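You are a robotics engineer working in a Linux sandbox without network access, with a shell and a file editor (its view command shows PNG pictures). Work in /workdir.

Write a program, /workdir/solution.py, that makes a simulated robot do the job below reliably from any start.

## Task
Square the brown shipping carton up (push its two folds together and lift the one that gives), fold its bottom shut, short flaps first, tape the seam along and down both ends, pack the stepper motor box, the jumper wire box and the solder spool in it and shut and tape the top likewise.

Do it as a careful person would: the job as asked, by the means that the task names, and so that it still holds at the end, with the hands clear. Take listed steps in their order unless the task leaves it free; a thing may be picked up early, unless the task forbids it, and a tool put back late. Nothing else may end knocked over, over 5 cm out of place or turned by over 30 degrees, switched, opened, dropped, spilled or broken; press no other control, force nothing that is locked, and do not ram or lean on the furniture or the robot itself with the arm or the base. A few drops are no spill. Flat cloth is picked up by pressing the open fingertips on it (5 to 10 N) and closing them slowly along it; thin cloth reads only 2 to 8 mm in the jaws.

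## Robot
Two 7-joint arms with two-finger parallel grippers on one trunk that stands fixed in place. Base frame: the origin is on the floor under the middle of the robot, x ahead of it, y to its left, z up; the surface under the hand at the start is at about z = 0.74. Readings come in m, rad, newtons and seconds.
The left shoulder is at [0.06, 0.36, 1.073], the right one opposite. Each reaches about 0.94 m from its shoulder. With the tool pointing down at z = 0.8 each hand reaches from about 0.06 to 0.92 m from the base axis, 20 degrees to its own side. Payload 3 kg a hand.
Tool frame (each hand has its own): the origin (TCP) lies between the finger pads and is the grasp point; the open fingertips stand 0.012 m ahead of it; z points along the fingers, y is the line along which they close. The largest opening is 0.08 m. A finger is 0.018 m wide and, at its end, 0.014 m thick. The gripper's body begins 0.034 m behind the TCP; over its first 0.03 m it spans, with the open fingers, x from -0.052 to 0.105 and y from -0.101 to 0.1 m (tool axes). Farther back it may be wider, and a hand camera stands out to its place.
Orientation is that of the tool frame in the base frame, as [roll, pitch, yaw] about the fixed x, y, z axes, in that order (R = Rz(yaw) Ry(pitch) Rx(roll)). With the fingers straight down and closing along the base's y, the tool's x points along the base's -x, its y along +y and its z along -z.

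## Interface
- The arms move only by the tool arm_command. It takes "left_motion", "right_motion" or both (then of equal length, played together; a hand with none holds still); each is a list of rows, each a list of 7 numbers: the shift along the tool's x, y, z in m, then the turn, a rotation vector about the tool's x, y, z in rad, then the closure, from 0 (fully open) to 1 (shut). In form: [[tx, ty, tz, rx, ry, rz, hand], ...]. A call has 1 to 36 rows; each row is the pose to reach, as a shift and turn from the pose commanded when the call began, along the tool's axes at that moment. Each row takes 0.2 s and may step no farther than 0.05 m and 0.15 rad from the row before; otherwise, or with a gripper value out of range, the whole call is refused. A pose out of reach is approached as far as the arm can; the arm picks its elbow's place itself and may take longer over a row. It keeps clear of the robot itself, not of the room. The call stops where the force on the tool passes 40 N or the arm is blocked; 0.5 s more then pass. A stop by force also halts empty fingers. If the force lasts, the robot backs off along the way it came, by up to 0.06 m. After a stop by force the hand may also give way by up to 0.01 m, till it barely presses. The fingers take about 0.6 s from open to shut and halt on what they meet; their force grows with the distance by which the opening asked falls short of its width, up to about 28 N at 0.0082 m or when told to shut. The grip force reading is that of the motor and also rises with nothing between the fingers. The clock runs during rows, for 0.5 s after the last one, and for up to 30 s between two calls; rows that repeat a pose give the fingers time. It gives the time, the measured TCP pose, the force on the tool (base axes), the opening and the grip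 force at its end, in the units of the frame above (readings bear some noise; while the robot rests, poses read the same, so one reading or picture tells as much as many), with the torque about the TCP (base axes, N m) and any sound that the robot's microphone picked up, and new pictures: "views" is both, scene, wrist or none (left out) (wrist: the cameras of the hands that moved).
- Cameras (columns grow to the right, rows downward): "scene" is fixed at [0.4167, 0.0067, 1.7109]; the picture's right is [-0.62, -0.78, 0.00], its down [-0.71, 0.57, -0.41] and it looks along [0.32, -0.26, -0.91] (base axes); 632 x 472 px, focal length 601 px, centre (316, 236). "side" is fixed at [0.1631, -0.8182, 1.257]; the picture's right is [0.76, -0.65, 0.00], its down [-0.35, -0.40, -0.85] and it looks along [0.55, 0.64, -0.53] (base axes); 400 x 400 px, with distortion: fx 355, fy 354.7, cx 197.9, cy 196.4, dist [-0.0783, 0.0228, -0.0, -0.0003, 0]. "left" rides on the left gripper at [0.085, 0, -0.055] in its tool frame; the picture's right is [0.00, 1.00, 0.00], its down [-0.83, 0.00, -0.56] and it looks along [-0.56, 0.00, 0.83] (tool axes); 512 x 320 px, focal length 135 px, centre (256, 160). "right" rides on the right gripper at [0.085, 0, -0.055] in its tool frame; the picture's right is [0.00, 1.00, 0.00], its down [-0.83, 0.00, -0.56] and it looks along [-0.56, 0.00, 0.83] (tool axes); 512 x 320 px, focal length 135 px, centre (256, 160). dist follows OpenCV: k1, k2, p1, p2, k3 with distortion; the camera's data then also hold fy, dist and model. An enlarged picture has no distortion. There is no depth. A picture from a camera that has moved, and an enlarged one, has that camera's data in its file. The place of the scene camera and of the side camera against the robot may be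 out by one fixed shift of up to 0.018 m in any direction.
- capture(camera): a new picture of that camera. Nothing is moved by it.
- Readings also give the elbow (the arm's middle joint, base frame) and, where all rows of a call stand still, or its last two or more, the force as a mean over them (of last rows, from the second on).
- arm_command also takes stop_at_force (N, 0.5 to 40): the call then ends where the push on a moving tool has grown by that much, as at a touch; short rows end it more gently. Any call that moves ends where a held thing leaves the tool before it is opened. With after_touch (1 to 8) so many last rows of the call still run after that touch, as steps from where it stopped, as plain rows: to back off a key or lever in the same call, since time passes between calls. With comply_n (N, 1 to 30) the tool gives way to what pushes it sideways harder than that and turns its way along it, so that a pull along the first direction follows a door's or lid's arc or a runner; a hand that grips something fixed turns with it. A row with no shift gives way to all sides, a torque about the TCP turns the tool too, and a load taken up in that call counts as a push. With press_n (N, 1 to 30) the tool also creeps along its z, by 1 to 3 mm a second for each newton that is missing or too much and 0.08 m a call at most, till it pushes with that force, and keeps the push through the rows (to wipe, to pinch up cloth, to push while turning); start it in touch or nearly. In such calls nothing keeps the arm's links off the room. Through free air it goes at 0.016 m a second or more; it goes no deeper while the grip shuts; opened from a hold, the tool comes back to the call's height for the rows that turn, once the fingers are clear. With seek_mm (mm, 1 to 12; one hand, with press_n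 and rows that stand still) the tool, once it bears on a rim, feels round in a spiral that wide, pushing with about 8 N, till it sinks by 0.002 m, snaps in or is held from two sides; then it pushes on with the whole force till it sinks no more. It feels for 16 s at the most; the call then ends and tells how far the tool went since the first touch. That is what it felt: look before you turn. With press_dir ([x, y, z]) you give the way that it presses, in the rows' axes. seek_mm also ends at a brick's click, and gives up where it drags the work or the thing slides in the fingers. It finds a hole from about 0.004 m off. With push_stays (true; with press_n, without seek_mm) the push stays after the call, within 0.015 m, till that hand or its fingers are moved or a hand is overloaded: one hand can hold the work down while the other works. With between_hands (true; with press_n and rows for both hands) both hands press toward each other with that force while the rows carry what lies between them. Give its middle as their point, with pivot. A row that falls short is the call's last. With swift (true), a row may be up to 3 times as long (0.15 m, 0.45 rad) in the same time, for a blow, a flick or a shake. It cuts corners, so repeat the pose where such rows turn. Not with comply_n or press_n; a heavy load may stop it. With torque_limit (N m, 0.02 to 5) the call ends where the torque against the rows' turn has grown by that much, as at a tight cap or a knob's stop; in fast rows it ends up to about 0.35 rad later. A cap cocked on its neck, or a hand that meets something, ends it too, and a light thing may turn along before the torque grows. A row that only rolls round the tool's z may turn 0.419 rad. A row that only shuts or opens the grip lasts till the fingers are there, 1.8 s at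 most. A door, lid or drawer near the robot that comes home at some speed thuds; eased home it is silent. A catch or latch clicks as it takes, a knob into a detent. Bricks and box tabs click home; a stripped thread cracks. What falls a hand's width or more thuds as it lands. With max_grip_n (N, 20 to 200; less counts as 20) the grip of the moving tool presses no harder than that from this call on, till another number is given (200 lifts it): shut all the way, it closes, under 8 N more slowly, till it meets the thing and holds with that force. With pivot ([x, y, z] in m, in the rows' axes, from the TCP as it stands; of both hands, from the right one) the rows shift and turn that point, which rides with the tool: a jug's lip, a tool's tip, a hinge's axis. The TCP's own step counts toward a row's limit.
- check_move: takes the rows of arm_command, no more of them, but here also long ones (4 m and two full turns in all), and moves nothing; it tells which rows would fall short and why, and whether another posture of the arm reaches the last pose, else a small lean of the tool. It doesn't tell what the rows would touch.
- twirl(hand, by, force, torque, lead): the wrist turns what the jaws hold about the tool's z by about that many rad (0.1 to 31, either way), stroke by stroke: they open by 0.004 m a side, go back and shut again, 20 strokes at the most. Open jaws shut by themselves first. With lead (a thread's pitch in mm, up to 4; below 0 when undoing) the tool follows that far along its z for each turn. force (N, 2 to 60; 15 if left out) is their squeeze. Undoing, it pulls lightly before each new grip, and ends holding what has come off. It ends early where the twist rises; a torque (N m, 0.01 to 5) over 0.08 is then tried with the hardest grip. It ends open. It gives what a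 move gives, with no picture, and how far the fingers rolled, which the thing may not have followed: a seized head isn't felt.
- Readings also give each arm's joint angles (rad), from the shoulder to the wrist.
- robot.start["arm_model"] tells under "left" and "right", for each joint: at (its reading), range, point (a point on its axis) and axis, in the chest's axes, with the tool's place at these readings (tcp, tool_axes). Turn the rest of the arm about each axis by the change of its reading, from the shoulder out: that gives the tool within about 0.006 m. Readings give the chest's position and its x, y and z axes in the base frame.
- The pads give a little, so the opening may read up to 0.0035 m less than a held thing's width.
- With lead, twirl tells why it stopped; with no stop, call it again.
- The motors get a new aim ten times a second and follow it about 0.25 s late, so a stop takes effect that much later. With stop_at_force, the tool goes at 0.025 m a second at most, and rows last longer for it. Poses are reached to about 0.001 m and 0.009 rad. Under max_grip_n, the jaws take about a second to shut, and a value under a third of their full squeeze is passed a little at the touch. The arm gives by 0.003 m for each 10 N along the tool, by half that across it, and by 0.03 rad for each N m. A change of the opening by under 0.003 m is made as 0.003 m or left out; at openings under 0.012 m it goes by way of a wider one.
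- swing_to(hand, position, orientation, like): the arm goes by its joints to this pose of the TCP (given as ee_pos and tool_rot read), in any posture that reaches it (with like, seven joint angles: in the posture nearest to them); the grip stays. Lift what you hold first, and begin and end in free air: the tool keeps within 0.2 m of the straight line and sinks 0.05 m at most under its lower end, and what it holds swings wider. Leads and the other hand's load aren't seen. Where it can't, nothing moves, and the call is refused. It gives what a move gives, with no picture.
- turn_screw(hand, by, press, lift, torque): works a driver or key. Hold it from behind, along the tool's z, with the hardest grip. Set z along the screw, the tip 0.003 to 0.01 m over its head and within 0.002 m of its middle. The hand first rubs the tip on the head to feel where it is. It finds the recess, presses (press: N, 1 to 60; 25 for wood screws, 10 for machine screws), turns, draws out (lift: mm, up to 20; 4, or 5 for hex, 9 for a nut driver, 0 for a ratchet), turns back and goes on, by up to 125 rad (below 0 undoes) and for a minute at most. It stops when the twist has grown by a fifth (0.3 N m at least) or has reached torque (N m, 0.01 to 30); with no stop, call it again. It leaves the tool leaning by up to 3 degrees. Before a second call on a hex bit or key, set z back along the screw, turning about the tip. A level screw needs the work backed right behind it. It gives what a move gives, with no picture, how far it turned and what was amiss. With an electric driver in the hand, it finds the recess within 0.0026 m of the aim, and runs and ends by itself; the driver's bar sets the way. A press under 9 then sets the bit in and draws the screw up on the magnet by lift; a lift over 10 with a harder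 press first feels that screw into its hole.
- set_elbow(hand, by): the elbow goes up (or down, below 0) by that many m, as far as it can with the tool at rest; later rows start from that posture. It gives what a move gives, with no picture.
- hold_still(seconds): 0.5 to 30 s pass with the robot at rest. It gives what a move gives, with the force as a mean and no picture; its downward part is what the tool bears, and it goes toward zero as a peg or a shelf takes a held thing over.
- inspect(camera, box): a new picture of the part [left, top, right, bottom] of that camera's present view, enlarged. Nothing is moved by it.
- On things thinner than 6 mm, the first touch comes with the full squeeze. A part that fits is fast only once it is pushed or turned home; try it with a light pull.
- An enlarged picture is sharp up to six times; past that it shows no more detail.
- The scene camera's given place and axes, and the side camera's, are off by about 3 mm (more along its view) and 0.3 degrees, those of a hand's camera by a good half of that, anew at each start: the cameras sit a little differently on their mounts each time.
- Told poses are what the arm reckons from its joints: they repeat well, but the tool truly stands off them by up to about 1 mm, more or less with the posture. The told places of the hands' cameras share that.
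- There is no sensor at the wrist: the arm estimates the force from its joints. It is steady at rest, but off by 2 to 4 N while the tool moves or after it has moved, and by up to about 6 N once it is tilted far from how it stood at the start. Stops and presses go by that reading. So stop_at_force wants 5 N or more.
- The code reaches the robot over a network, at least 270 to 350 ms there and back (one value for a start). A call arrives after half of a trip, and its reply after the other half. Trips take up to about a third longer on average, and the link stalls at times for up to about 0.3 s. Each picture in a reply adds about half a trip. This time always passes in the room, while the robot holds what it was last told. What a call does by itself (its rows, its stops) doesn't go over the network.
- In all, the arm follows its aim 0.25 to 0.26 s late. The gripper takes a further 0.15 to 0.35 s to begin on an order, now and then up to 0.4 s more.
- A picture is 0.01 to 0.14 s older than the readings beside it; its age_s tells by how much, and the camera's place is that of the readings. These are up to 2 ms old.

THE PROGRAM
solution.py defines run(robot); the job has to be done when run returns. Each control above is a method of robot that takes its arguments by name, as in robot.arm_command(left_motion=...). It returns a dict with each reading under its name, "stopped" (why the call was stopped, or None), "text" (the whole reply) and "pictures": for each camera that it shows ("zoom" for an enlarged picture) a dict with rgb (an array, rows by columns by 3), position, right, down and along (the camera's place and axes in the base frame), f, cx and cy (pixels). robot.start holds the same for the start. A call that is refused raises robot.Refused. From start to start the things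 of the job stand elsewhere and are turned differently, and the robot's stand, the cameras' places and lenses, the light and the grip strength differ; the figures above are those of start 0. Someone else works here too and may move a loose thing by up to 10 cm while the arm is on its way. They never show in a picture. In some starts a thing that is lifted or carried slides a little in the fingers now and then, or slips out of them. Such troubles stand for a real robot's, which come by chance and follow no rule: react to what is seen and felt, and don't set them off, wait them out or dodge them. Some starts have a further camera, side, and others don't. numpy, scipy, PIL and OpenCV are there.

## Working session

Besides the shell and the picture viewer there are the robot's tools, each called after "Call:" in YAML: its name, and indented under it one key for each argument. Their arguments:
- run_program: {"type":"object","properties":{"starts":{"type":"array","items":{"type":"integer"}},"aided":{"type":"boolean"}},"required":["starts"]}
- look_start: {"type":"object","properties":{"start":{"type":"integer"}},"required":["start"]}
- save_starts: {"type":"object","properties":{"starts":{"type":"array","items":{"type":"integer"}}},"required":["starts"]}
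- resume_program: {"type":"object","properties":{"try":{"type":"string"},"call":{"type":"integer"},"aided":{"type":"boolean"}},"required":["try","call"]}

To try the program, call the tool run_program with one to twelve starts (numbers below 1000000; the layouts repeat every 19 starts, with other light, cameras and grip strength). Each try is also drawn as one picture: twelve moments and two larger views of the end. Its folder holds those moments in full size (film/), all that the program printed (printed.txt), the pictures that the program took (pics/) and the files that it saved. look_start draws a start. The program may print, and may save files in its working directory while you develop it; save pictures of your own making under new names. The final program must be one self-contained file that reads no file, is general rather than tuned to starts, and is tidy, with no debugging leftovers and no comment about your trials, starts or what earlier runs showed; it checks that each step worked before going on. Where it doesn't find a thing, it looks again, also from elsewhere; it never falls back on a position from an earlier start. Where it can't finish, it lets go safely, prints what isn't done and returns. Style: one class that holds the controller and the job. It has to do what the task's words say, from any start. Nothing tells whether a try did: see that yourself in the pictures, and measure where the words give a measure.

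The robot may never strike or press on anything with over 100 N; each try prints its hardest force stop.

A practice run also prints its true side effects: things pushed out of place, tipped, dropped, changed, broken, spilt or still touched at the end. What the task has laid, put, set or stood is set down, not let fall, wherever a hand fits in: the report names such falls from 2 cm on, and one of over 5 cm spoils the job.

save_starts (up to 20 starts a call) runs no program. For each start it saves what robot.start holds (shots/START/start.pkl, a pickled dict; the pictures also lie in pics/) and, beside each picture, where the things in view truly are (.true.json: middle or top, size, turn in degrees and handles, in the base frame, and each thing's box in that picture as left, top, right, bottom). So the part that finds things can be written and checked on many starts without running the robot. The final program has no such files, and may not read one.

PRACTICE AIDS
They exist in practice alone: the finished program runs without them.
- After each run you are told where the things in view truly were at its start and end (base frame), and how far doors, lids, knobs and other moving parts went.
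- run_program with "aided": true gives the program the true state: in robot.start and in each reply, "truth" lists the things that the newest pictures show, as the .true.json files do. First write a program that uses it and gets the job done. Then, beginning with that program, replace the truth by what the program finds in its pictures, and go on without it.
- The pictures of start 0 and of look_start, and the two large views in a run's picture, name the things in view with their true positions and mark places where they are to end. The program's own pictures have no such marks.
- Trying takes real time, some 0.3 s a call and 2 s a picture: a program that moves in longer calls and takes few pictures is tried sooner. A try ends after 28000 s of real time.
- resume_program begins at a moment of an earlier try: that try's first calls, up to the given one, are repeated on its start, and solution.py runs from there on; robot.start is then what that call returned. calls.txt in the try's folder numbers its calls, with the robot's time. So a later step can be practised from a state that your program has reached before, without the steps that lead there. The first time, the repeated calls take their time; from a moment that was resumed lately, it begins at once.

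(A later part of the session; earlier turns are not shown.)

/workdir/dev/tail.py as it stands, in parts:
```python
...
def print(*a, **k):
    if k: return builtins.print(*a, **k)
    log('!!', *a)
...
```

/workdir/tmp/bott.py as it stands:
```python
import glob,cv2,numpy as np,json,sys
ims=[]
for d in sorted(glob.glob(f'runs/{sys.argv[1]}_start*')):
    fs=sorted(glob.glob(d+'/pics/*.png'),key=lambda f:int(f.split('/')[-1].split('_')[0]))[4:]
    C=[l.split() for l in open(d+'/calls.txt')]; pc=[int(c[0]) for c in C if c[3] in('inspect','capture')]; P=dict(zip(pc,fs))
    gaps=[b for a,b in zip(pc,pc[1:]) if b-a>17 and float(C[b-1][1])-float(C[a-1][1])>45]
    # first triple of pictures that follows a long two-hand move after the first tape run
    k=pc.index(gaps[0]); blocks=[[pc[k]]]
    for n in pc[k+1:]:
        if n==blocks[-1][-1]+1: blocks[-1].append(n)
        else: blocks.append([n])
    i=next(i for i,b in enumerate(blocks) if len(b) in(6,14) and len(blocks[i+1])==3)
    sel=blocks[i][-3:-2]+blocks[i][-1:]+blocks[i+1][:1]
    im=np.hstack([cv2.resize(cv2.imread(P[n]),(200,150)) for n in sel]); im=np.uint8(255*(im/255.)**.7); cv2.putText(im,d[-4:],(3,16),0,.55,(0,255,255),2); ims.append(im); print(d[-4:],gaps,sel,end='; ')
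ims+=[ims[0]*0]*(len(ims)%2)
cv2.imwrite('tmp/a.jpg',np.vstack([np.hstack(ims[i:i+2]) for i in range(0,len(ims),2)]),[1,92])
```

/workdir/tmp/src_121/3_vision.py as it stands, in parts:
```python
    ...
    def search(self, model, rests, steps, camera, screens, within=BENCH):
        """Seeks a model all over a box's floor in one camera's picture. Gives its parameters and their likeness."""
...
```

View /workdir/tmp/a.jpg

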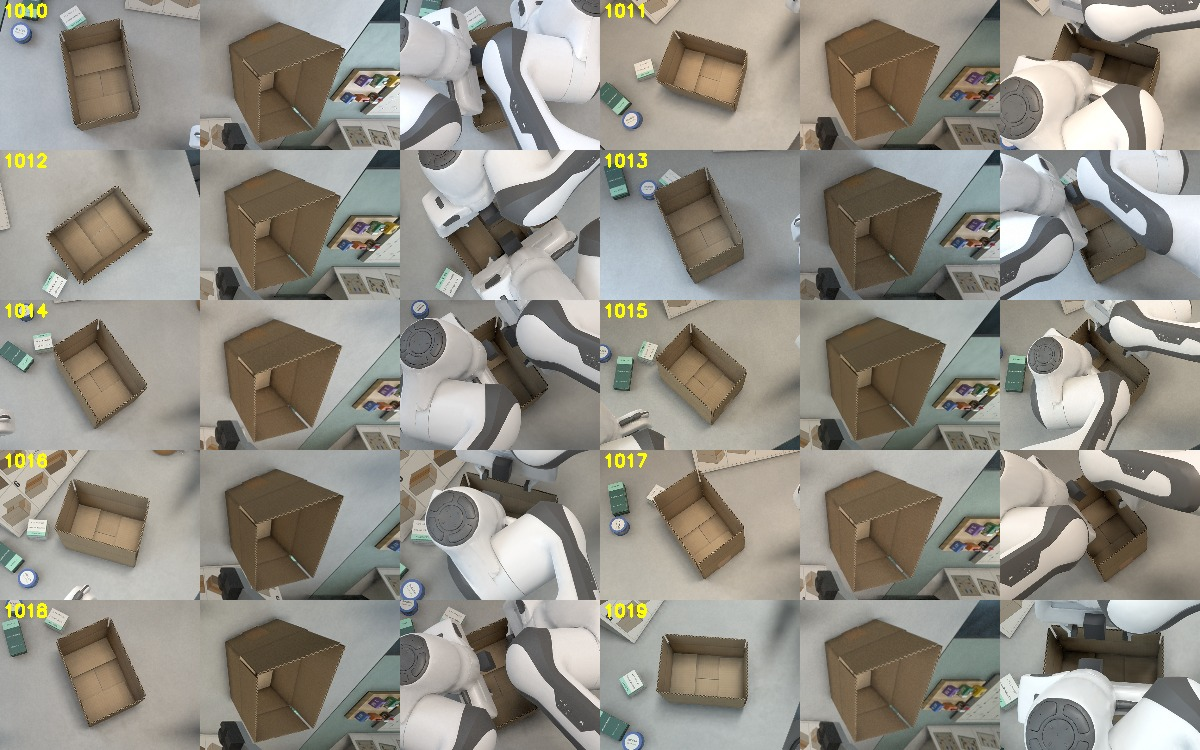

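```bash
cd /workdir; sed -i 's/    sel=blocks\[i\].*/    j=max(j for j in range(i) if len(blocks[j])>=6); sel=blocks[j][-3:-2]+blocks[j][-1:]+blocks[i-1][:1]/' tmp/bott.py; python3 tmp/bott.py 121
```

```text
1010 [279, 491] [287, 289, 301]; 1011 [288, 536] [347, 349, 361]; 1012 [253, 503] [317, 319, 331]; 1013 [429, 673] [437, 439, 451]; 1014 [284, 527] [292, 294, 306]; 1015 [315, 512] [323, 325, 337]; 1016 [368, 770] [437, 439, 451]; 1017 [264, 484] [272, 274, 286]; 1018 [264, 461] [272, 274, 286]; 1019 [300, 498] [308, 310, 322]; 
```

View /workdir/tmp/a.jpg

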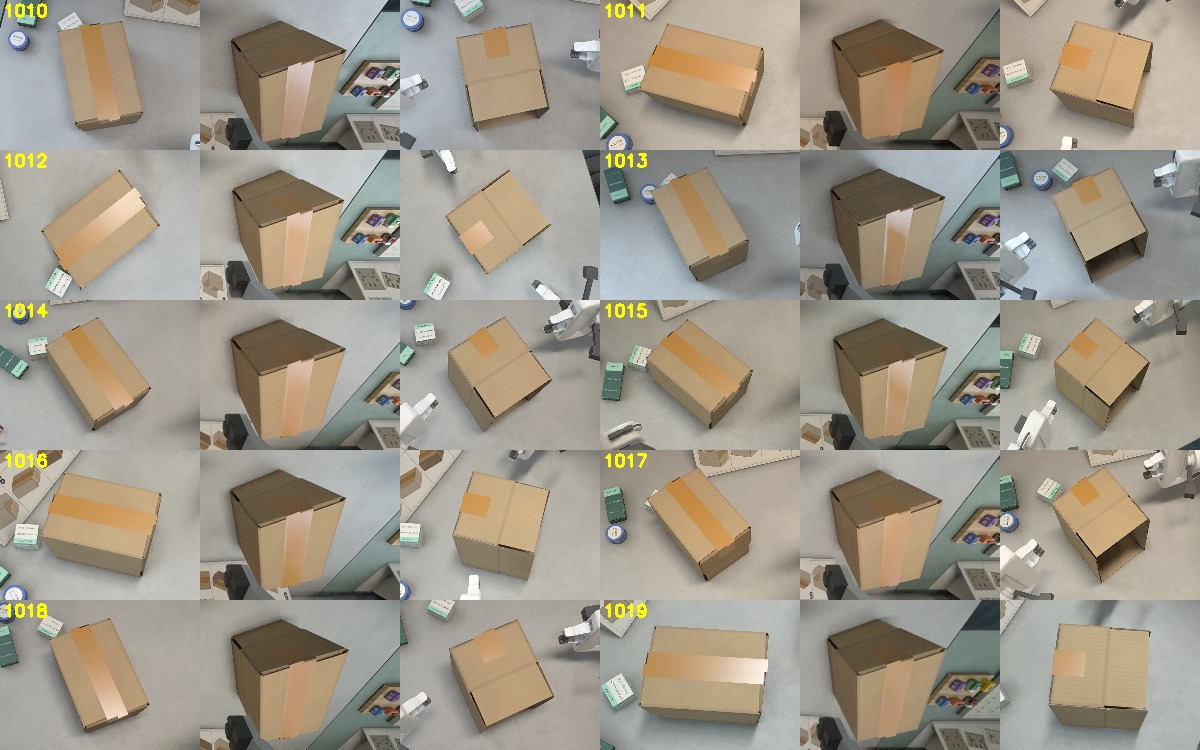

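```bash
cd /workdir; python3 - <<'P'
import itertools
for s in (1012,1018):
    C=[l.split() for l in open(f'runs/121_start{s}/calls.txt')][:290]
    k={'arm_command':'a','swing_to':'S','inspect':'i','capture':'c'}
    print(s,' '.join((f'@{g[0][0]}:' if key=='S' else '')+key+(str(len(g)) if len(g)>1 else '') for key,g in ((a,list(b)) for a,b in itertools.groupby(C,lambda c:k[c[3]]))))
P
cat runs/121_start1012/printed.txt | cut -c1-120; sed -n 1,125p src/4_steps.py
```

```text
Starting over, since a move was cut short (stopped in row 8 (right hand): the force on the tool passed its limit at 40 N
Starting over, since a move was cut short (stopped in row 33 (right hand): the held thing left the tool; the commanded p

    # ------------------------------------------------------------------ the flat carton

    def drag_flat(self, centre, goal):
        """Slides the flat carton to the goal under the right hand's open fingertips."""
        press, end = centre + Z * 0.019, goal + Z * 0.019
        self.move(right=(press + Z * 0.15, down(0), 0))
        self.confirm()
        self.move(right=[(press + Z * 0.04,), (press + Z * 0.012, None, None, 0.07), (press, None, None, 0.015)])
        self.move(right=[(end,), (end + Z * 0.12, None, None, 0.15)], speed=0.08)

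    def turn_flat(self, centre, angle):
        """Slides and turns the flat carton along its path under both hands' fingertips."""
        path = flat_path(centre, angle)
        middle = (path[0][1] + path[-1][1]) / 2

        def hands(place, turn, height):
            return [(place + rot(Z, turn - middle) @ Y * side * 0.1 + Z * height, down(turn - middle - side * 90), 0.7)
                    for side in SIDES.values()]

        self.move_both([hands(*path[0], 0.15), hands(*path[0], 0.09)])
        self.confirm()
        self.move_both(paced(0.1, hands(*path[0], 0.031)) + paced(0.015, hands(*path[0], 0.0195)))
        self.move_both([hands(*pose, 0.0195) for pose in path[1:]], speed=0.1)
        self.move_both([hands(*path[-1], 0.15)])

    def square_up(self, centre, angle, risen=0):
        """Pushes the two folds together, lifts the right one and bends the creases past square.

        centre is that of the carton when flat, risen the angle by which its short walls stand already.
        """
        u = rot(Z, angle) @ X
        across = np.cross(Z, u)
        fixed = centre + u * FLAT_LENGTH / 2
        crease = fixed - u * 0.22
        upright = frame(-Z, u), frame(-Z, -u)

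        def beside(clear, height):
            return [(centre + side * u * (FLAT_LENGTH / 2 + clear) + Z * height, axes, 0.3)
                    for side, axes in zip(SIDES.values(), upright)]

        def hands(wall, push=0.0):
            give = u * push / 2400
            tilt = rot(across, np.interp(wall, [20, 45], [0, 22]))
            room = max(0, 0.019 - 0.068 * cos(wall) / sin(wall)) + max(0, wall - 112) * 0.0012
            stop = fixed + u * (0.018 + room) - give + Z * 0.003 + tilt @ (Z * TIP - u * FINGER_WIDTH / 2)
            lean = rot(across, np.interp(wall, [55, 105], [0, 35]))
            fold = crease - u * (0.15 * cos(wall) + CARD * sin(wall)) + give + Z * (CARD + WIDTH * sin(wall))
            depth = np.interp(wall, [30, 80], [0.005, 0.017])
            return (stop, tilt @ upright[0]), (fold + lean @ (Z * (TIP - depth) - u * FINGER_WIDTH / 2), lean @ upright[1])

        if risen:
            for clear, height in ((0.04, 0.15), (0.03, 0)):
                self.move_both([[(tcp + side * u * clear + Z * height, axes, 0.3)
                                 for side, (tcp, axes) in zip(SIDES.values(), hands(risen))]])
        else:
            self.move_both([beside(0.025, 0.15), beside(0.025, 0.08)])
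            self.confirm()
            self.move_both([beside(0.025, 0.04)] + paced(0.05, beside(0.025, 0.015), beside(0.007, 0.015)))
            self.move_both([hands(2, 28)], speed=0.02)
            self.move_both([hands(wall, 28) for wall in range(3, 12)], speed=0.04)
        self.move_both([hands(wall, max(2, 28 * (12 / wall) ** 1.6)) for wall in range(min(max(12, risen), 60), 61, 2)], speed=0.05)
        self.move_both([hands(wall) for wall in (*range(63, 114, 3), *range(114, 135, 2))], speed=0.08)
        self.call('hold_still', seconds=2)
        self.move(right=[(hands(wall)[1][0] + Z * 0.0006 * (134 - wall),) for wall in range(134, 85, -4)], speed=0.1)
        self.move(left=self.shifted('left', u * 0.04 + Z * 0.2) + (upright[0],),
                  right=self.shifted('right', Z * 0.04 - u * 0.09) + (upright[1],))

    # ------------------------------------------------------------------ turning the carton

    def roll_over(self, centre, yaw, half, hold, goal, last_yaw, swing, lean, by=90):
        """Takes the carton between both hands and rolls it away from the robot, by a quarter turn or less.

        half is half its size between the hands, hold the point pressed as seen from its centre,
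        goal where that centre is set down and swing the height that it needs on the way.
        """
        def hands(middle, part, clear):
            axes = rot(Z, yaw + (last_yaw - yaw) * part) @ rot(Y, 90 - by + by * part)
            poses = []
            for side in SIDES.values():
                tool = frame(-side * Y * cos(lean) + X * sin(lean), -X)
                tcp = touching(hold + side * Y * (half + clear), side * Y, tool, 0.55)
                poses.append((middle + axes @ tcp, axes @ tool, 0.55))
            return poses

        high = [np.r_[point[:2], TABLE + swing] for point in (centre, goal)]
        self.move_both([hands(centre + Z * 0.1, 0, 0.07)])
        self.confirm()
        self.move_both([hands(centre, 0, 0.025)])
        free = self.force('left') - self.force('right')
        self.move_both([hands(centre, 0, -0.004)], speed=0.04)
        if (self.force('left') - self.force('right') - free) @ rot(Z, yaw) @ Y < 6:
            raise RuntimeError('the carton is not between the hands')
        self.move_both([hands(high[0], 0, -0.004)], speed=0.1)
        self.move_both([hands(high[0] + (high[1] - high[0]) * part, part, -0.004) for part in np.linspace(0, 1, 14)[1:]]
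                       + [hands(goal + Z * 0.012, 1, -0.004)], speed=0.15)
        self.move_both([hands(goal, 1, -0.004), hands(goal, 1, 0.006)], speed=0.03)
        self.move_both([hands(goal, 1, 0.04), hands(goal + Z * 0.1, 1, 0.07)])

    def shift_carton(self, rim, goal):
        """Lifts the carton, whose flaps are folded, by its sides and sets it down at the goal, turned for the work."""
        (centre, yaw), middle = self.carton, Z * (rim - TABLE - HEIGHT / 2)
        self.roll_over(centre + middle, yaw, 0.078, X * -0.03, goal + middle, STATION_YAW, middle[2] + 0.012, 15, by=0)
        self.carton = goal, STATION_YAW

    def swivel(self, centre, yaw, rim, goal):
        """Lifts the carton by its short flaps, which holds it square, and sets it down at the goal, turned for the work."""
        def hands(part, height, closure):
            turn, middle = yaw + (STATION_YAW - yaw) * part, centre + (goal - centre) * part
            return [(middle + rot(Z, turn) @ (side * (X * LENGTH / 2 + Y * 0.012)) + Z * (rim - TABLE + height),
                     down(turn - side * 90, -5), closure) for side in SIDES.values()]

        self.move(**{hand: self.turning(hand, pose[0], yaw - SIDES[hand] * 90, -5) for hand, pose in zip(SIDES, hands(0, 0.14, 0))})
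        self.confirm()
        self.move_both([hands(0, 0.1, 0.4), hands(0, 0.056, 0.4)], speed=0.12)
        self.move_both([hands(0, 0.056, 1)] * 2, max_grip_n=20)
        self.move_both([hands(part, 0.066, 1) for part in np.linspace(0, 1, 12)], speed=0.1)
        self.move_both([hands(1, 0.056, 1)], speed=0.03)
        self.move_both([hands(1, 0.056, 0.6)] * 4 + [hands(1, 0.14, 0.6)])
        self.carton = goal, STATION_YAW

    # ------------------------------------------------------------------ flaps

    def fold_short_flaps(self, centre, yaw, rim):
        """Pushes both short flaps in, and so far down that they stay level.Traceback (most recent call last):
  File "<stdin>", line 5, in <module>
  File "<stdin>", line 5, in <genexpr>
  File "<stdin>", line 5, in <genexpr>
  File "<stdin>", line 5, in <lambda>
KeyError: 'hold_still'
```

```bash
cd /workdir; cat > tmp/seq.py <<'P'
import itertools,sys
for s in sys.argv[2:]:
    C=[l.split() for l in open(f'runs/{s}/calls.txt')][:int(sys.argv[1])]
    k={'arm_command':'a','swing_to':'S','inspect':'i','capture':'c','hold_still':'H'}
    print(s,' '.join((f'@{g[0][0]}:' if key=='S' else '')+key+(str(len(g)) if len(g)>1 else '') for key,g in ((a,list(b)) for a,b in itertools.groupby(C,lambda c:k[c[3]]))))
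P
python3 tmp/seq.py 270 121_start1012 121_start1018; sed -n 125,181p src/4_steps.py
```

```text
121_start1012 a @2:S2 c3 a c3 i3 a c2 i2 a c2 i2 a c2 i2 a i a8 @39:S2 i8 a i a8 @59:S2 i7 a i a8 @78:S2 i7 a i3 a4 @95:S i7 a i3 a4 @111:S2 i7 a i3 a5 H a3 @133:S2 i6 a i3 a7 @152:S2 i6 a i3 a6 @170:S2 i6 a i3 a3 H a2 @188:S2 i6 a i3 a5 @205:S2 i6 a c2 i5 a i3 a3 i a4 c a c a15 @251:S2 i5 a c2 i6 a i a2
121_start1018 a @2:S2 c3 a c3 i3 a c2 i2 a c2 i2 a c2 i2 a i a8 @39:S2 i9 a i a8 @60:S2 i9 a i a8 @81:S2 i9 a i3 a3 @99:S i9 a i3 a4 @117:S2 i9 a i3 a5 H a3 @141:S2 i6 a i3 a7 @160:S2 i6 a i3 a6 @178:S2 i6 a i3 a3 H a2 @196:S2 i6 a i3 a5 @213:S2 i6 a c2 i5 a i3 a3 i a4 c a c a18 @262:S2 i7
        """Pushes both short flaps in, and so far down that they stay level.

        The open hands straddle the end walls, askew so as to fit between the long flaps. Their inner fingers do the work.
        """
        def hands(inward, height, lean=5):
            poses = []
            for side in SIDES.values():
                tool = rot(Z, yaw) @ rot(Y, side * lean) @ rot(X, -side * 10) @ down(-32 - side * 90)
                pad = np.array([side * (LENGTH / 2 - inward), 0, rim - TABLE - CARD + height])
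                poses.append((centre + rot(Z, yaw) @ pad - tool @ (Z * TIP - Y * OPENING / 2), tool, 0))
            return poses

        self.move(**{hand: self.turning(hand, pose[0], yaw - 32 - SIDES[hand] * 90, -10) + [pose]
                     for hand, pose in zip(SIDES, hands(-0.04, 0.11, -10))})
        self.confirm()
        self.move_both([hands(-0.04, 0.05, -6)], speed=0.12)
        self.move_both([hands(-0.02, 0.05, -3), hands(0.005, 0.045, 0), hands(0.03, 0.033), hands(0.035, 0)], speed=0.06)
        self.move_both([hands(0.033, -0.02), hands(0.025, -0.031), hands(0.017, -0.035)], speed=0.03)
        self.call('hold_still', seconds=5)
        self.move_both([hands(0.033, -0.02), hands(0.03, 0.02), hands(0.015, 0.12)], speed=0.15)

    def on_long_flaps(self, centre, yaw, rim, angle, reach, tool, face, push=0.0, closure=0.0):
        """Both hands on the outer (face 1) or inner (face -1) faces of the long flaps."""
        axes = rot(Z, yaw)
        poses = []
        for side in SIDES.values():
            along = Z * cos(angle) - side * Y * sin(angle)
            normal = face * (side * Y * cos(angle) + Z * sin(angle))
            point = side * Y * WIDTH / 2 + Z * (rim - TABLE) + along * reach + normal * (CARD / 2 - push / STIFFNESS)
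            poses.append((centre + axes @ touching(point, normal, tool(side), closure), axes @ tool(side), closure))
        return poses

    def spread_long_flaps(self, centre, yaw, rim):
        """Bends both long flaps outwards, so that a hand fits into the carton."""
        def hands(angle, reach=0.06, push=0.0):
            return self.on_long_flaps(centre, yaw, rim, angle, reach, lambda side: down(-side * 90, -20), -1, push)

        self.move_both([hands(9, 0.14)])
        self.confirm()
        self.move_both([hands(17, 0.058)])
        self.move_both([hands(angle, 0.056, 5) for angle in range(0, -111, -10)], speed=0.08)
        self.move_both([hands(-70), hands(-35), hands(-25, 0.14)], speed=0.15)

    def fold_long_flaps(self, centre, yaw, rim, first):
        """Pushes both long flaps from the angle first until they lie shut."""
        def hands(angle, push=0.0):
            pitch = np.interp(angle, [60, 90], [60, 55])
            reach = np.interp(angle, [0, 30, 60, 90], [0.06, 0.055, 0.045, 0.04])
            return self.on_long_flaps(centre, yaw, rim, angle, reach, lambda side: down(side * 90, pitch), 1, push)

        self.move_both([[(p + Z * 0.1, axes, closure) for p, axes, closure in hands(first, -130)]])
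        self.confirm()
        self.move_both([hands(first, -70)])
        self.move_both([hands(angle, 3) for angle in np.linspace(first, 30, 10)], speed=0.07)
        self.move_both([hands(angle, 8) for angle in range(40, 91, 10)], speed=0.06)
        self.move_both([hands(90, -130), [(p + Z * 0.1,) for p, _, _ in hands(10, -130)]], speed=0.15)
```

```bash
cd /workdir; python3 tmp/seq.py 150 110_start1008; cut -c1-110 runs/110_start1008/printed.txt; python3 - <<'P'
import glob,re,collections
F=collections.defaultdict(list); stops=collections.Counter()
for d in sorted(glob.glob('runs/*/log.txt')):
    if int(d[5:8])<100: continue
    L=[l for l in open(d,errors='ignore') if l.startswith('#')]
    for l in L:
        if 'passed its limit' in l: stops[l.split()[2]]+=1
        if 'drag_flat' in l:
            m=re.search(r'e\[([^]]*)\] F\[([^]]*)\]',l); f=int(m[2].split(',')[2])
            if f>5 or 'stopped' in l: F[int(d.split('start')[1].split('/')[0])%19].append((f,int(m[1].split(',')[2]))+(('STOP',) if 'stopped' in l else ()))
print(stops); print(dict(F))
P
```

```text
110_start1008 a @2:S2 c3 a c3 i3 a c2 i2 a c2 i2 a c2 i2 a i a3 @34:S2 i5 a c2 i6 a i a8 @60:S2 i9 a i a8 @81:S2 i9 a i a2 @96:S2 i9 a i a8 @117:S2 i9 a i3 a4 @136:S2 i9 a i3
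Starting over, since a move was cut short (stopped in row 5 (left hand): the force on the tool passed its limi
Counter({'slide_gun': 12, 'topple_gun': 3, 'put_gun_back': 2, 'drag_flat': 1, 'seize': 1, 'flip_gun': 1})
{5: [(17, 6), (-2, 0, 'STOP'), (16, 6), (14, 5)], 7: [(12, 6), (13, 6)], 10: [(11, 5)], 11: [(11, 6), (9, 6), (11, 6), (10, 6)], 12: [(14, 6), (12, 5), (11, 5)], 15: [(15, 6), (15, 5), (15, 6), (15, 6)], 18: [(17, 6), (13, 6)], 16: [(14, 6), (10, 5)], 0: [(12, 6), (13, 6), (15, 6)], 4: [(17, 6), (18, 6), (17, 6), (16, 6)], 3: [(16, 5)], 14: [(15, 6), (14, 6)], 8: [(11, 6), (15, 6)]}
```

```bash
cd /workdir; f=$(grep -l "drag_flat.*passed its limit" runs/1*/log.txt); echo $f; grep -B8 -A9 "drag_flat.*passed its limit" $f | cut -c1-150; python3 - <<'P'
import glob,cv2,numpy as np
d='runs/121_start1012'
fs=sorted(glob.glob(d+'/pics/*.png'),key=lambda f:int(f.split('/')[-1].split('_')[0]))[4:]
C=[l.split() for l in open(d+'/calls.txt')]; P=dict(zip([int(c[0]) for c in C if c[3] in('inspect','capture')],fs))
print([c[:2] for c in C[86:96]])
cv2.imwrite('tmp/a.jpg',np.hstack([cv2.resize(cv2.imread(P[n]),(300,225)) for n in (88,89,90,97)]))
P
```

```text
runs/104_start100/log.txt
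   m85 alig s q98 (0.509,-0.288,24) d2 flat car err(1,-3,-0.7)
   m87 meas sl q93 (0.781,0.199,-180) d1 jumper w err(2,-1,-0.1)
   m89 meas sl q68 (0.682,0.210,-285) d2 solder s err(1,-1,0.0)
   m91 meas sl q85 (0.742,0.068,-226) d3 stepper  err(1,-2,-0.6)
#92 t136 drag_flat |r e[0,-1,1] F[1,-1,-1]
   m95 conf slr q97 (0.507,-0.290,24) d1 flat car err(-1,-5,0.1)
#96 t140 drag_flat |r e[0,-1,6] F[-5,-1,17]
!! Starting over, since a move was cut short (stopped in row 3 (right hand): the force on the tool passed its limit at 40 N (the readings are from aft
#97 t142 drag_flat |r e[0,0,0] F[2,-3,-2] stopped in row 3 (right hand): the force on the tool passed its limit at 40 N (the readings are from after t
#98 t145 back_off |l e[0,0,0] F[0,0,2] |r e[0,0,0] F[0,0,-1]
#99 t146 go_home |r e[-1,0,0] F[0,-1,-1]
#100 t148 go_home |r e[1,0,0] F[2,-1,0]
   m102 meas lr q97 (0.513,-0.274,24) d16 flat car err(-1,-2,0.0)
   m103 alig s q99 (0.511,-0.274,23) d1 flat car err(-2,-2,-0.3)
   m105 meas sl q91 (0.782,0.199,-180) d2 jumper w err(3,-1,0.0)
   m107 meas sl q65 (0.683,0.211,-285) d3 solder s err(2,-0,0.0)
   m109 meas sl q80 (0.743,0.069,-225) d3 stepper  err(2,-1,-0.2)
#110 t155 drag_flat |r e[0,0,0] F[2,0,0]
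[['87', '130.5'], ['88', '130.8'], ['89', '131.3'], ['90', '131.8'], ['91', '134.7'], ['92', '137.1'], ['93', '139.9'], ['94', '141.5'], ['95', '142.9'], ['96', '143.2']]
```

View /workdir/tmp/a.jpg

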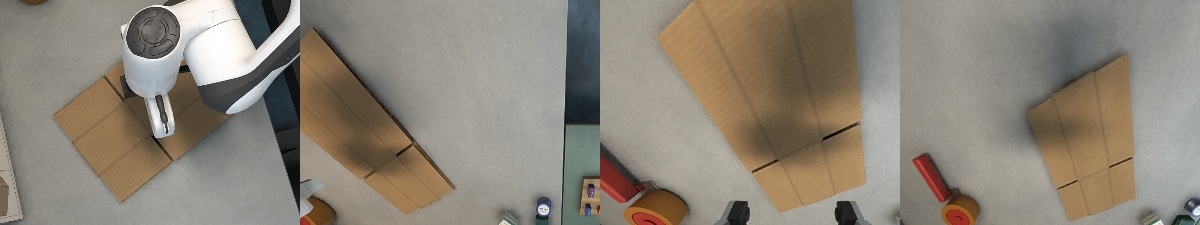

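```bash
cd /workdir
cmp solution.py tmp/clean_121.py && echo same
```

```text
same
```

Call:
run_program:
  starts: [1020,1021,1022,1023,1024,1025,1026,1027,1028,1029,1030,1031]

```text
start 1020: the program ran to its end; ended at 796 s after 446 calls; force stops 0; side effects: none; picture: runs/122_start1020/film.png
truly, at the start (base frame, m): stepper motor box middle [0.535, 0.171, 0.764], turned -141.0 degrees; brown shipping carton inside top [0.508, -0.042, 0.818], turned -147.0 degrees; jumper wire box middle [0.862, 0.075, 0.755], turned 3.0 degrees; solder spool middle [0.669, 0.208, 0.755], turned 8.0 degrees; brown shipping carton left top flap middle [0.607, -0.132, 0.748], turned to 0.0 degrees (shut 90.0, open 0.0); brown shipping carton front top flap middle [0.58, -0.154, 0.742], turned to 0.0 degrees (shut 90.0, open 0.0); brown shipping carton left wall middle [0.561, -0.061, 0.748], turned to 2.0 degrees (shut 90.0, open 0.0); brown shipping carton back top flap middle [0.453, -0.235, 0.751], turned to 0.0 degrees (shut 90.0, open 0.0); brown shipping carton back wall middle [0.405, -0.16, 0.751], turned to 178.0 degrees (shut 90.0, open 0.0); brown shipping carton left bottom flap middle [0.516, 0.011, 0.748], turned to 0.0 degrees (shut 90.0, open 0.0); brown shipping carton front bottom flap middle [0.484, -0.005, 0.742], turned to 0.0 degrees (shut 90.0, open 0.0); brown shipping carton back bottom flap middle [0.358, -0.085, 0.751], turned to 0.0 degrees (shut 90.0, open 0.0); brown shipping carton right bottom flap middle [0.33, -0.107, 0.744], turned to -0.0 degrees (shut 90.0, open 0.0); purple resistor block middle [0.662, 0.468, 0.765], turned -90.0 degrees; blue resistor block middle [0.732, 0.468, 0.765], turned -90.0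 degrees; transistor block middle [0.662, 0.52, 0.766], turned -90.0 degrees
truly, at the end (base frame, m): brown shipping carton middle [0.55, 0.029, 0.792], turned 22.0 degrees; stepper motor box middle [0.596, -0.069, 0.798], turned -158.0 degrees; brown shipping carton inside top [0.579, -0.043, 0.748], turned 22.0 degrees; jumper wire box middle [0.583, -0.037, 0.759], turned 22.0 degrees; solder spool middle [0.573, -0.011, 0.789], turned -60.0 degrees; brown shipping carton left top flap middle [0.513, -0.068, 0.837], turned to 93.1 degrees (shut 90.0, open 0.0); brown shipping carton front top flap middle [0.565, -0.007, 0.843], turned to 90.4 degrees (shut 90.0, open 0.0); brown shipping carton back top flap middle [0.599, -0.076, 0.843], turned to 90.5 degrees (shut 90.0, open 0.0); brown shipping carton left wall middle [0.478, -0.083, 0.792], turned to 87.5 degrees (shut 90.0, open 0.0); brown shipping carton back wall middle [0.614, -0.111, 0.792], turned to 92.5 degrees (shut 90.0, open 0.0); brown shipping carton right top flap middle [0.651, -0.015, 0.834], turned to 98.1 degrees (shut 90.0, open 0.0); brown shipping carton left bottom flap middle [0.513, -0.068, 0.747], turned to 92.5 degrees (shut 90.0, open 0.0); purple resistor block middle [0.662, 0.468, 0.765], turned -90.0 degrees; brown shipping carton front bottom flap middle [0.565, -0.007, 0.742], turned to 90.0 degrees (shut 90.0, open 0.0); brown shipping carton right wall middle [0.686, 0.0, 0.792], turned to 87.5 degrees (shut 90.0, open 0.0); brown shipping carton back bottom flap middle [0.599, -0.076, 0.742], turned to 90.0 degrees (shut 90.0, open 0.0)
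truly, parts that move: brown shipping carton left top flap turns from 90 (shut) to 0 (open) degrees: 0 at the start, 0 to 156.2 on the way, 93.1 at the end; brown shipping carton front top flap turns from 90 (shut) to 0 (open) degrees: 0 at the start, -110.4 to 90.4 on the way, 90.4 at the end; brown shipping carton left wall turns from 90 (shut) to 0 (open) degrees: 2 at the start, 2 to 131.4 on the way, 87.5 at the end; brown shipping carton back top flap turns from 90 (shut) to 0 (open) degrees: 0 at the start, -110.3 to 90.5 on the way, 90.5 at the end; brown shipping carton back wall turns from 90 (shut) to 0 (open) degrees: 178 at the start, 48.6 to 178 on the way, 92.5 at the end; brown shipping carton left bottom flap turns from 90 (shut) to 0 (open) degrees: 0 at the start, 0 to 160.4 on the way, 92.5 at the end; brown shipping carton front bottom flap turns from 90 (shut) to 0 (open) degrees: 0 at the start, 0 to 90.5 on the way, 90 at the end; brown shipping carton back bottom flap turns from 90 (shut) to 0 (open) degrees: 0 at the start, 0 to 90.5 on the way, 90 at the end

start 1021: the program ran to its end; ended at 810 s after 509 calls; force stops 0; side effects: none; picture: runs/122_start1021/film.png
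truly, at the start (base frame, m): brown shipping carton middle [0.579, -0.296, 0.742], turned -138.0 degrees; stepper motor box middle [0.578, -0.057, 0.764], turned 132.0 degrees; brown shipping carton inside top [0.549, -0.263, 0.818], turned -138.0 degrees; jumper wire box middle [0.704, 0.034, 0.755], turned -46.0 degrees; solder spool middle [0.488, -0.085, 0.755], turned -142.0 degrees; brown shipping carton back wall middle [0.467, -0.396, 0.751], turned to 178.0 degrees (shut 90.0, open 0.0); brown shipping carton back bottom flap middle [0.408, -0.329, 0.751], turned to 0.0 degrees (shut 90.0, open 0.0); brown shipping carton right bottom flap middle [0.384, -0.355, 0.744], turned to -0.0 degrees (shut 90.0, open 0.0); brown shipping carton back top flap middle [0.526, -0.462, 0.751], turned to 0.0 degrees (shut 90.0, open 0.0); brown shipping carton front bottom flap middle [0.52, -0.23, 0.742], turned to 0.0 degrees (shut 90.0, open 0.0); brown shipping carton left wall middle [0.605, -0.273, 0.748], turned to 2.0 degrees (shut 90.0, open 0.0); brown shipping carton left bottom flap middle [0.549, -0.209, 0.748], turned to 0.0 degrees (shut 90.0, open 0.0); brown shipping carton front top flap middle [0.638, -0.363, 0.742], turned to 0.0 degrees (shut 90.0, open 0.0); brown shipping carton left top flap middle [0.662, -0.336, 0.748], turned to 0.0 degrees (shut 90.0, open 0.0); red tape gun middle [0.64, -0.638, 0.769], turned 27.0 degrees
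truly, at the end (base frame, m): brown shipping carton middle [0.549, 0.035, 0.792], turned 22.0 degrees; stepper motor box middle [0.592, -0.056, 0.797], turned 113.0 degrees; brown shipping carton inside top [0.577, -0.036, 0.748], turned 22.0 degrees; jumper wire box middle [0.578, -0.022, 0.758], turned 22.0 degrees; solder spool middle [0.569, -0.001, 0.788], turned -114.0 degrees; brown shipping carton front top flap middle [0.563, -0.001, 0.843], turned to 90.4 degrees (shut 90.0, open 0.0); brown shipping carton left top flap middle [0.512, -0.061, 0.837], turned to 93.2 degrees (shut 90.0, open 0.0); purple resistor block middle [0.612, 0.368, 0.765], turned -90.0 degrees; brown shipping carton back top flap middle [0.598, -0.07, 0.843], turned to 90.4 degrees (shut 90.0, open 0.0); brown shipping carton left wall middle [0.477, -0.077, 0.792], turned to 87.4 degrees (shut 90.0, open 0.0); transistor block middle [0.612, 0.42, 0.766], turned -90.0 degrees; brown shipping carton back wall middle [0.612, -0.105, 0.792], turned to 92.6 degrees (shut 90.0, open 0.0); blue resistor block middle [0.682, 0.368, 0.765], turned -90.0 degrees; brown shipping carton right top flap middle [0.65, -0.009, 0.835], turned to 97.0 degrees (shut 90.0, open 0.0); block holder middle [0.647, 0.42, 0.748], turned -90.0 degrees; capacitor block middle [0.682, 0.42, 0.766], turned -90.0 degrees
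truly, parts that move: brown shipping carton back wall turns from 90 (shut) to 0 (open) degrees: 178 at the start, 47.6 to 178 on the way, 92.6 at the end; brown shipping carton back bottom flap turns from 90 (shut) to 0 (open) degrees: 0 at the start, 0 to 90.3 on the way, 90 at the end; brown shipping carton right bottom flap turns from 90 (shut) to 0 (open) degrees: -0 at the start, -0 to 168 on the way, 94.2 at the end; brown shipping carton back top flap turns from 90 (shut) to 0 (open) degrees: 0 at the start, -109.9 to 90.5 on the way, 90.4 at the end; brown shipping carton front bottom flap turns from 90 (shut) to 0 (open) degrees: 0 at the start, 0 to 90.3 on the way, 90 at the end; brown shipping carton left wall turns from 90 (shut) to 0 (open) degrees: 2 at the start, 2 to 132.4 on the way, 87.4 at the end; brown shipping carton left bottom flap turns from 90 (shut) to 0 (open) degrees: 0 at the start, 0 to 147.7 on the way, 89.7 at the end; brown shipping carton front top flap turns from 90 (shut) to 0 (open) degrees: 0 at the start, -110 to 90.4 on the way, 90.4 at the end

start 1022: the program ran to its end; ended at 872 s after 522 calls; force stops 0; side effects: none; picture: runs/122_start1022/film.png
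truly, at the start (base frame, m): brown shipping carton middle [0.542, -0.204, 0.742], turned -74.0 degrees; stepper motor box middle [0.635, 0.158, 0.764], turned -79.0 degrees; brown shipping carton inside top [0.499, -0.216, 0.818], turned -74.0 degrees; jumper wire box middle [0.645, 0.017, 0.755], turned -30.0 degrees; solder spool middle [0.536, 0.077, 0.755], turned 81.0 degrees; brown shipping carton front bottom flap middle [0.457, -0.227, 0.742], turned to 0.0 degrees (shut 90.0, open 0.0); brown shipping carton back bottom flap middle [0.497, -0.372, 0.751], turned to 0.0 degrees (shut 90.0, open 0.0); brown shipping carton left bottom flap middle [0.451, -0.193, 0.748], turned to 0.0 degrees (shut 90.0, open 0.0); brown shipping carton back wall middle [0.583, -0.348, 0.751], turned to 178.0 degrees (shut 90.0, open 0.0); brown shipping carton left wall middle [0.533, -0.17, 0.748], turned to 2.0 degrees (shut 90.0, open 0.0); brown shipping carton front top flap middle [0.628, -0.18, 0.742], turned to 0.0 degrees (shut 90.0, open 0.0); brown shipping carton left top flap middle [0.614, -0.147, 0.748], turned to 0.0 degrees (shut 90.0, open 0.0); brown shipping carton back top flap middle [0.668, -0.324, 0.751], turned to 0.0 degrees (shut 90.0, open 0.0); red tape gun middle [0.66, -0.563, 0.769], turned -13.0 degrees; purple resistor block middle [0.612, 0.468, 0.765], turned -90.0 degrees; leaflet middle [0.873, -0.122, 0.873], turned -87.0 degrees
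truly, at the end (base frame, m): brown shipping carton middle [0.551, 0.032, 0.792], turned 22.0 degrees; stepper motor box middle [0.594, -0.062, 0.797], turned -68.0 degrees; brown shipping carton inside top [0.579, -0.039, 0.748], turned 22.0 degrees; jumper wire box middle [0.582, -0.031, 0.758], turned 22.0 degrees; solder spool middle [0.572, -0.007, 0.788], turned 68.0 degrees; brown shipping carton front top flap middle [0.565, -0.003, 0.843], turned to 90.4 degrees (shut 90.0, open 0.0); brown shipping carton left top flap middle [0.513, -0.064, 0.837], turned to 93.2 degrees (shut 90.0, open 0.0); brown shipping carton back top flap middle [0.6, -0.073, 0.843], turned to 90.4 degrees (shut 90.0, open 0.0); brown shipping carton left wall middle [0.478, -0.079, 0.792], turned to 87.4 degrees (shut 90.0, open 0.0); brown shipping carton back wall middle [0.614, -0.108, 0.792], turned to 92.6 degrees (shut 90.0, open 0.0); brown shipping carton right top flap middle [0.652, -0.012, 0.835], turned to 96.4 degrees (shut 90.0, open 0.0); purple resistor block middle [0.612, 0.468, 0.765], turned -90.0 degrees; brown shipping carton left bottom flap middle [0.513, -0.064, 0.745], turned to 89.7 degrees (shut 90.0, open 0.0); brown shipping carton front bottom flap middle [0.565, -0.003, 0.742], turned to 90.0 degrees (shut 90.0, open 0.0); transistor block middle [0.612, 0.52, 0.766], turned -90.0 degrees; blue resistor block middle [0.682, 0.468, 0.765], turned -90.0 degrees
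truly, parts that move: brown shipping carton front bottom flap turns from 90 (shut) to 0 (open) degrees: 0 at the start, 0 to 90.4 on the way, 90 at the end; brown shipping carton back bottom flap turns from 90 (shut) to 0 (open) degrees: 0 at the start, 0 to 90.3 on the way, 90 at the end; brown shipping carton left bottom flap turns from 90 (shut) to 0 (open) degrees: 0 at the start, 0 to 153.1 on the way, 89.7 at the end; brown shipping carton back wall turns from 90 (shut) to 0 (open) degrees: 178 at the start, 49.4 to 178 on the way, 92.6 at the end; brown shipping carton left wall turns from 90 (shut) to 0 (open) degrees: 2 at the start, 2 to 130.6 on the way, 87.4 at the end; brown shipping carton front top flap turns from 90 (shut) to 0 (open) degrees: 0 at the start, -110.4 to 90.4 on the way, 90.4 at the end; brown shipping carton left top flap turns from 90 (shut) to 0 (open) degrees: 0 at the start, 0 to 156.6 on the way, 93.2 at the end; brown shipping carton back top flap turns from 90 (shut) to 0 (open) degrees: 0 at the start, -110.4 to 90.4 on the way, 90.4 at the end

start 1023: the program ran to its end; ended at 1006 s after 545 calls; force stops 0; side effects: none; picture: runs/122_start1023/film.png
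truly, at the start (base frame, m): brown shipping carton middle [0.681, -0.161, 0.742], turned -80.0 degrees; stepper motor box middle [0.925, 0.179, 0.764], turned 6.0 degrees; brown shipping carton inside top [0.637, -0.169, 0.818], turned -80.0 degrees; jumper wire box middle [0.548, 0.119, 0.755], turned -176.0 degrees; solder spool middle [0.813, 0.147, 0.755], turned 143.0 degrees; brown shipping carton left bottom flap middle [0.591, -0.141, 0.748], turned to 0.0 degrees (shut 90.0, open 0.0); brown shipping carton front bottom flap middle [0.594, -0.176, 0.742], turned to 0.0 degrees (shut 90.0, open 0.0); brown shipping carton back bottom flap middle [0.62, -0.324, 0.751], turned to 0.0 degrees (shut 90.0, open 0.0); brown shipping carton left wall middle [0.675, -0.126, 0.748], turned to 2.0 degrees (shut 90.0, open 0.0); brown shipping carton back wall middle [0.707, -0.308, 0.751], turned to 178.0 degrees (shut 90.0, open 0.0); brown shipping carton left top flap middle [0.758, -0.111, 0.748], turned to 0.0 degrees (shut 90.0, open 0.0); brown shipping carton front top flap middle [0.768, -0.145, 0.742], turned to 0.0 degrees (shut 90.0, open 0.0); purple resistor block middle [0.712, 0.468, 0.765], turned -90.0 degrees; brown shipping carton back top flap middle [0.795, -0.293, 0.751], turned to 0.0 degrees (shut 90.0, open 0.0); blue resistor block middle [0.782, 0.468, 0.765], turned -90.0 degrees
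truly, at the end (base frame, m): brown shipping carton middle [0.549, 0.032, 0.792], turned 22.0 degrees; stepper motor box middle [0.594, -0.06, 0.797], turned 113.0 degrees; brown shipping carton inside top [0.579, -0.039, 0.748], turned 22.0 degrees; jumper wire box middle [0.579, -0.028, 0.758], turned -157.0 degrees; solder spool middle [0.57, -0.005, 0.788], turned -124.0 degrees; brown shipping carton left top flap middle [0.513, -0.065, 0.837], turned to 93.5 degrees (shut 90.0, open 0.0); brown shipping carton front top flap middle [0.564, -0.004, 0.843], turned to 90.4 degrees (shut 90.0, open 0.0); brown shipping carton back top flap middle [0.599, -0.072, 0.843], turned to 90.4 degrees (shut 90.0, open 0.0); brown shipping carton left wall middle [0.478, -0.081, 0.792], turned to 87.5 degrees (shut 90.0, open 0.0); brown shipping carton back wall middle [0.614, -0.108, 0.792], turned to 92.5 degrees (shut 90.0, open 0.0); brown shipping carton right top flap middle [0.651, -0.011, 0.834], turned to 97.1 degrees (shut 90.0, open 0.0); brown shipping carton left bottom flap middle [0.513, -0.065, 0.745], turned to 89.7 degrees (shut 90.0, open 0.0); brown shipping carton front bottom flap middle [0.564, -0.004, 0.742], turned to 90.0 degrees (shut 90.0, open 0.0); brown shipping carton right wall middle [0.685, 0.005, 0.792], turned to 87.5 degrees (shut 90.0, open 0.0); brown shipping carton back bottom flap middle [0.599, -0.072, 0.742], turned to 90.0 degrees (shut 90.0, open 0.0)
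truly, parts that move: brown shipping carton left bottom flap turns from 90 (shut) to 0 (open) degrees: 0 at the start, 0 to 150.1 on the way, 89.7 at the end; brown shipping carton front bottom flap turns from 90 (shut) to 0 (open) degrees: 0 at the start, 0 to 90.3 on the way, 90 at the end; brown shipping carton back bottom flap turns from 90 (shut) to 0 (open) degrees: 0 at the start, 0 to 90.3 on the way, 90 at the end; brown shipping carton left wall turns from 90 (shut) to 0 (open) degrees: 2 at the start, 2 to 130.8 on the way, 87.5 at the end; brown shipping carton back wall turns from 90 (shut) to 0 (open) degrees: 178 at the start, 49.2 to 178 on the way, 92.5 at the end; brown shipping carton left top flap turns from 90 (shut) to 0 (open) degrees: 0 at the start, 0 to 157 on the way, 93.5 at the end; brown shipping carton front top flap turns from 90 (shut) to 0 (open) degrees: 0 at the start, -110.3 to 90.4 on the way, 90.4 at the end; brown shipping carton back top flap turns from 90 (shut) to 0 (open) degrees: 0 at the start, -110.1 to 90.5 on the way, 90.4 at the end
Starting over, since the solder spool has been moved.
Starting over, since a move was cut short (stopped in row 8 (right hand): the held thing left the tool; the commanded pose is now the measured one).

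start 1024: the program ran to its end; ended at 808 s after 490 calls; force stops 0; side effects: none; picture: runs/122_start1024/film.png
truly, at the start (base frame, m): stepper motor box middle [0.527, -0.049, 0.764], turned 114.0 degrees; brown shipping carton inside top [0.615, -0.199, 0.818], turned 171.0 degrees; jumper wire box middle [0.681, 0.1, 0.755], turned 141.0 degrees; solder spool middle [0.484, 0.15, 0.755], turned -101.0 degrees; brown shipping carton back top flap middle [0.445, -0.306, 0.751], turned to 0.0 degrees (shut 90.0, open 0.0); brown shipping carton back wall middle [0.459, -0.218, 0.751], turned to 178.0 degrees (shut 90.0, open 0.0); brown shipping carton front top flap middle [0.593, -0.33, 0.742], turned to 0.0 degrees (shut 90.0, open 0.0); brown shipping carton back bottom flap middle [0.474, -0.131, 0.751], turned to 0.0 degrees (shut 90.0, open 0.0); brown shipping carton right bottom flap middle [0.438, -0.129, 0.744], turned to -0.0 degrees (shut 90.0, open 0.0); brown shipping carton left top flap middle [0.628, -0.332, 0.748], turned to 0.0 degrees (shut 90.0, open 0.0); brown shipping carton left wall middle [0.642, -0.248, 0.748], turned to 2.0 degrees (shut 90.0, open 0.0); brown shipping carton front bottom flap middle [0.622, -0.155, 0.742], turned to 0.0 degrees (shut 90.0, open 0.0); brown shipping carton left bottom flap middle [0.656, -0.165, 0.748], turned to 0.0 degrees (shut 90.0, open 0.0); purple resistor block middle [0.612, 0.468, 0.765], turned -90.0 degrees; blue resistor block middle [0.682, 0.468, 0.765], turned -90.0 degrees
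truly, at the end (base frame, m): brown shipping carton middle [0.548, 0.036, 0.792], turned 22.0 degrees; stepper motor box middle [0.593, -0.06, 0.797], turned 112.0 degrees; brown shipping carton inside top [0.577, -0.035, 0.748], turned 22.0 degrees; jumper wire box middle [0.578, -0.024, 0.758], turned -159.0 degrees; solder spool middle [0.57, -0.004, 0.788], turned -63.0 degrees; brown shipping carton front top flap middle [0.562, 0.0, 0.843], turned to 90.4 degrees (shut 90.0, open 0.0); brown shipping carton left top flap middle [0.511, -0.06, 0.837], turned to 93.0 degrees (shut 90.0, open 0.0); brown shipping carton back top flap middle [0.597, -0.069, 0.843], turned to 90.4 degrees (shut 90.0, open 0.0); brown shipping carton left wall middle [0.476, -0.076, 0.792], turned to 87.5 degrees (shut 90.0, open 0.0); brown shipping carton back wall middle [0.611, -0.104, 0.792], turned to 92.5 degrees (shut 90.0, open 0.0); brown shipping carton right top flap middle [0.649, -0.008, 0.835], turned to 96.1 degrees (shut 90.0, open 0.0); purple resistor block middle [0.612, 0.468, 0.765], turned -90.0 degrees; brown shipping carton left bottom flap middle [0.511, -0.06, 0.746], turned to 90.2 degrees (shut 90.0, open 0.0); brown shipping carton front bottom flap middle [0.562, 0.0, 0.742], turned to 90.0 degrees (shut 90.0, open 0.0); brown shipping carton right wall middle [0.683, 0.007, 0.792], turned to 87.5 degrees (shut 90.0, open 0.0); transistor block middle [0.612, 0.52, 0.766], turned -90.0 degrees
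truly, parts that move: brown shipping carton back top flap turns from 90 (shut) to 0 (open) degrees: 0 at the start, -109 to 90.5 on the way, 90.4 at the end; brown shipping carton back wall turns from 90 (shut) to 0 (open) degrees: 178 at the start, 49.2 to 178 on the way, 92.5 at the end; brown shipping carton front top flap turns from 90 (shut) to 0 (open) degrees: 0 at the start, -110.1 to 90.4 on the way, 90.4 at the end; brown shipping carton back bottom flap turns from 90 (shut) to 0 (open) degrees: 0 at the start, 0 to 90.4 on the way, 90 at the end; brown shipping carton right bottom flap turns from 90 (shut) to 0 (open) degrees: -0 at the start, -0.1 to 158.4 on the way, 91.2 at the end; brown shipping carton left top flap turns from 90 (shut) to 0 (open) degrees: 0 at the start, 0 to 156.6 on the way, 93 at the end; brown shipping carton left wall turns from 90 (shut) to 0 (open) degrees: 2 at the start, 2 to 130.8 on the way, 87.5 at the end; brown shipping carton front bottom flap turns from 90 (shut) to 0 (open) degrees: 0 at the start, 0 to 90.4 on the way, 90 at the end
Starting over, since the solder spool has been moved.

start 1025: the program ran to its end; ended at 131 s after 97 calls; force stops 0; side effects: none; picture: runs/122_start1025/film.png
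truly, at the start (base frame, m): brown shipping carton middle [0.525, -0.254, 0.742], turned -110.0 degrees; stepper motor box middle [0.562, 0.021, 0.764], turned 120.0 degrees; brown shipping carton inside top [0.483, -0.238, 0.818], turned -110.0 degrees; jumper wire box middle [0.696, -0.115, 0.755], turned -89.0 degrees; solder spool middle [0.684, 0.006, 0.755], turned 174.0 degrees; brown shipping carton back wall middle [0.474, -0.394, 0.751], turned to 178.0 degrees (shut 90.0, open 0.0); brown shipping carton back bottom flap middle [0.39, -0.364, 0.751], turned to 0.0 degrees (shut 90.0, open 0.0); brown shipping carton left wall middle [0.537, -0.221, 0.748], turned to 2.0 degrees (shut 90.0, open 0.0); brown shipping carton back top flap middle [0.557, -0.425, 0.751], turned to 0.0 degrees (shut 90.0, open 0.0); brown shipping carton front bottom flap middle [0.442, -0.223, 0.742], turned to 0.0 degrees (shut 90.0, open 0.0); brown shipping carton right bottom flap middle [0.382, -0.398, 0.744], turned to -0.0 degrees (shut 90.0, open 0.0); brown shipping carton left bottom flap middle [0.458, -0.192, 0.748], turned to 0.0 degrees (shut 90.0, open 0.0); brown shipping carton front top flap middle [0.609, -0.284, 0.742], turned to 0.0 degrees (shut 90.0, open 0.0); brown shipping carton left top flap middle [0.617, -0.25, 0.748], turned to 0.0 degrees (shut 90.0, open 0.0); purple resistor block middle [0.612, 0.368, 0.765], turned -90.0 degrees
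truly, at the end (base frame, m): 
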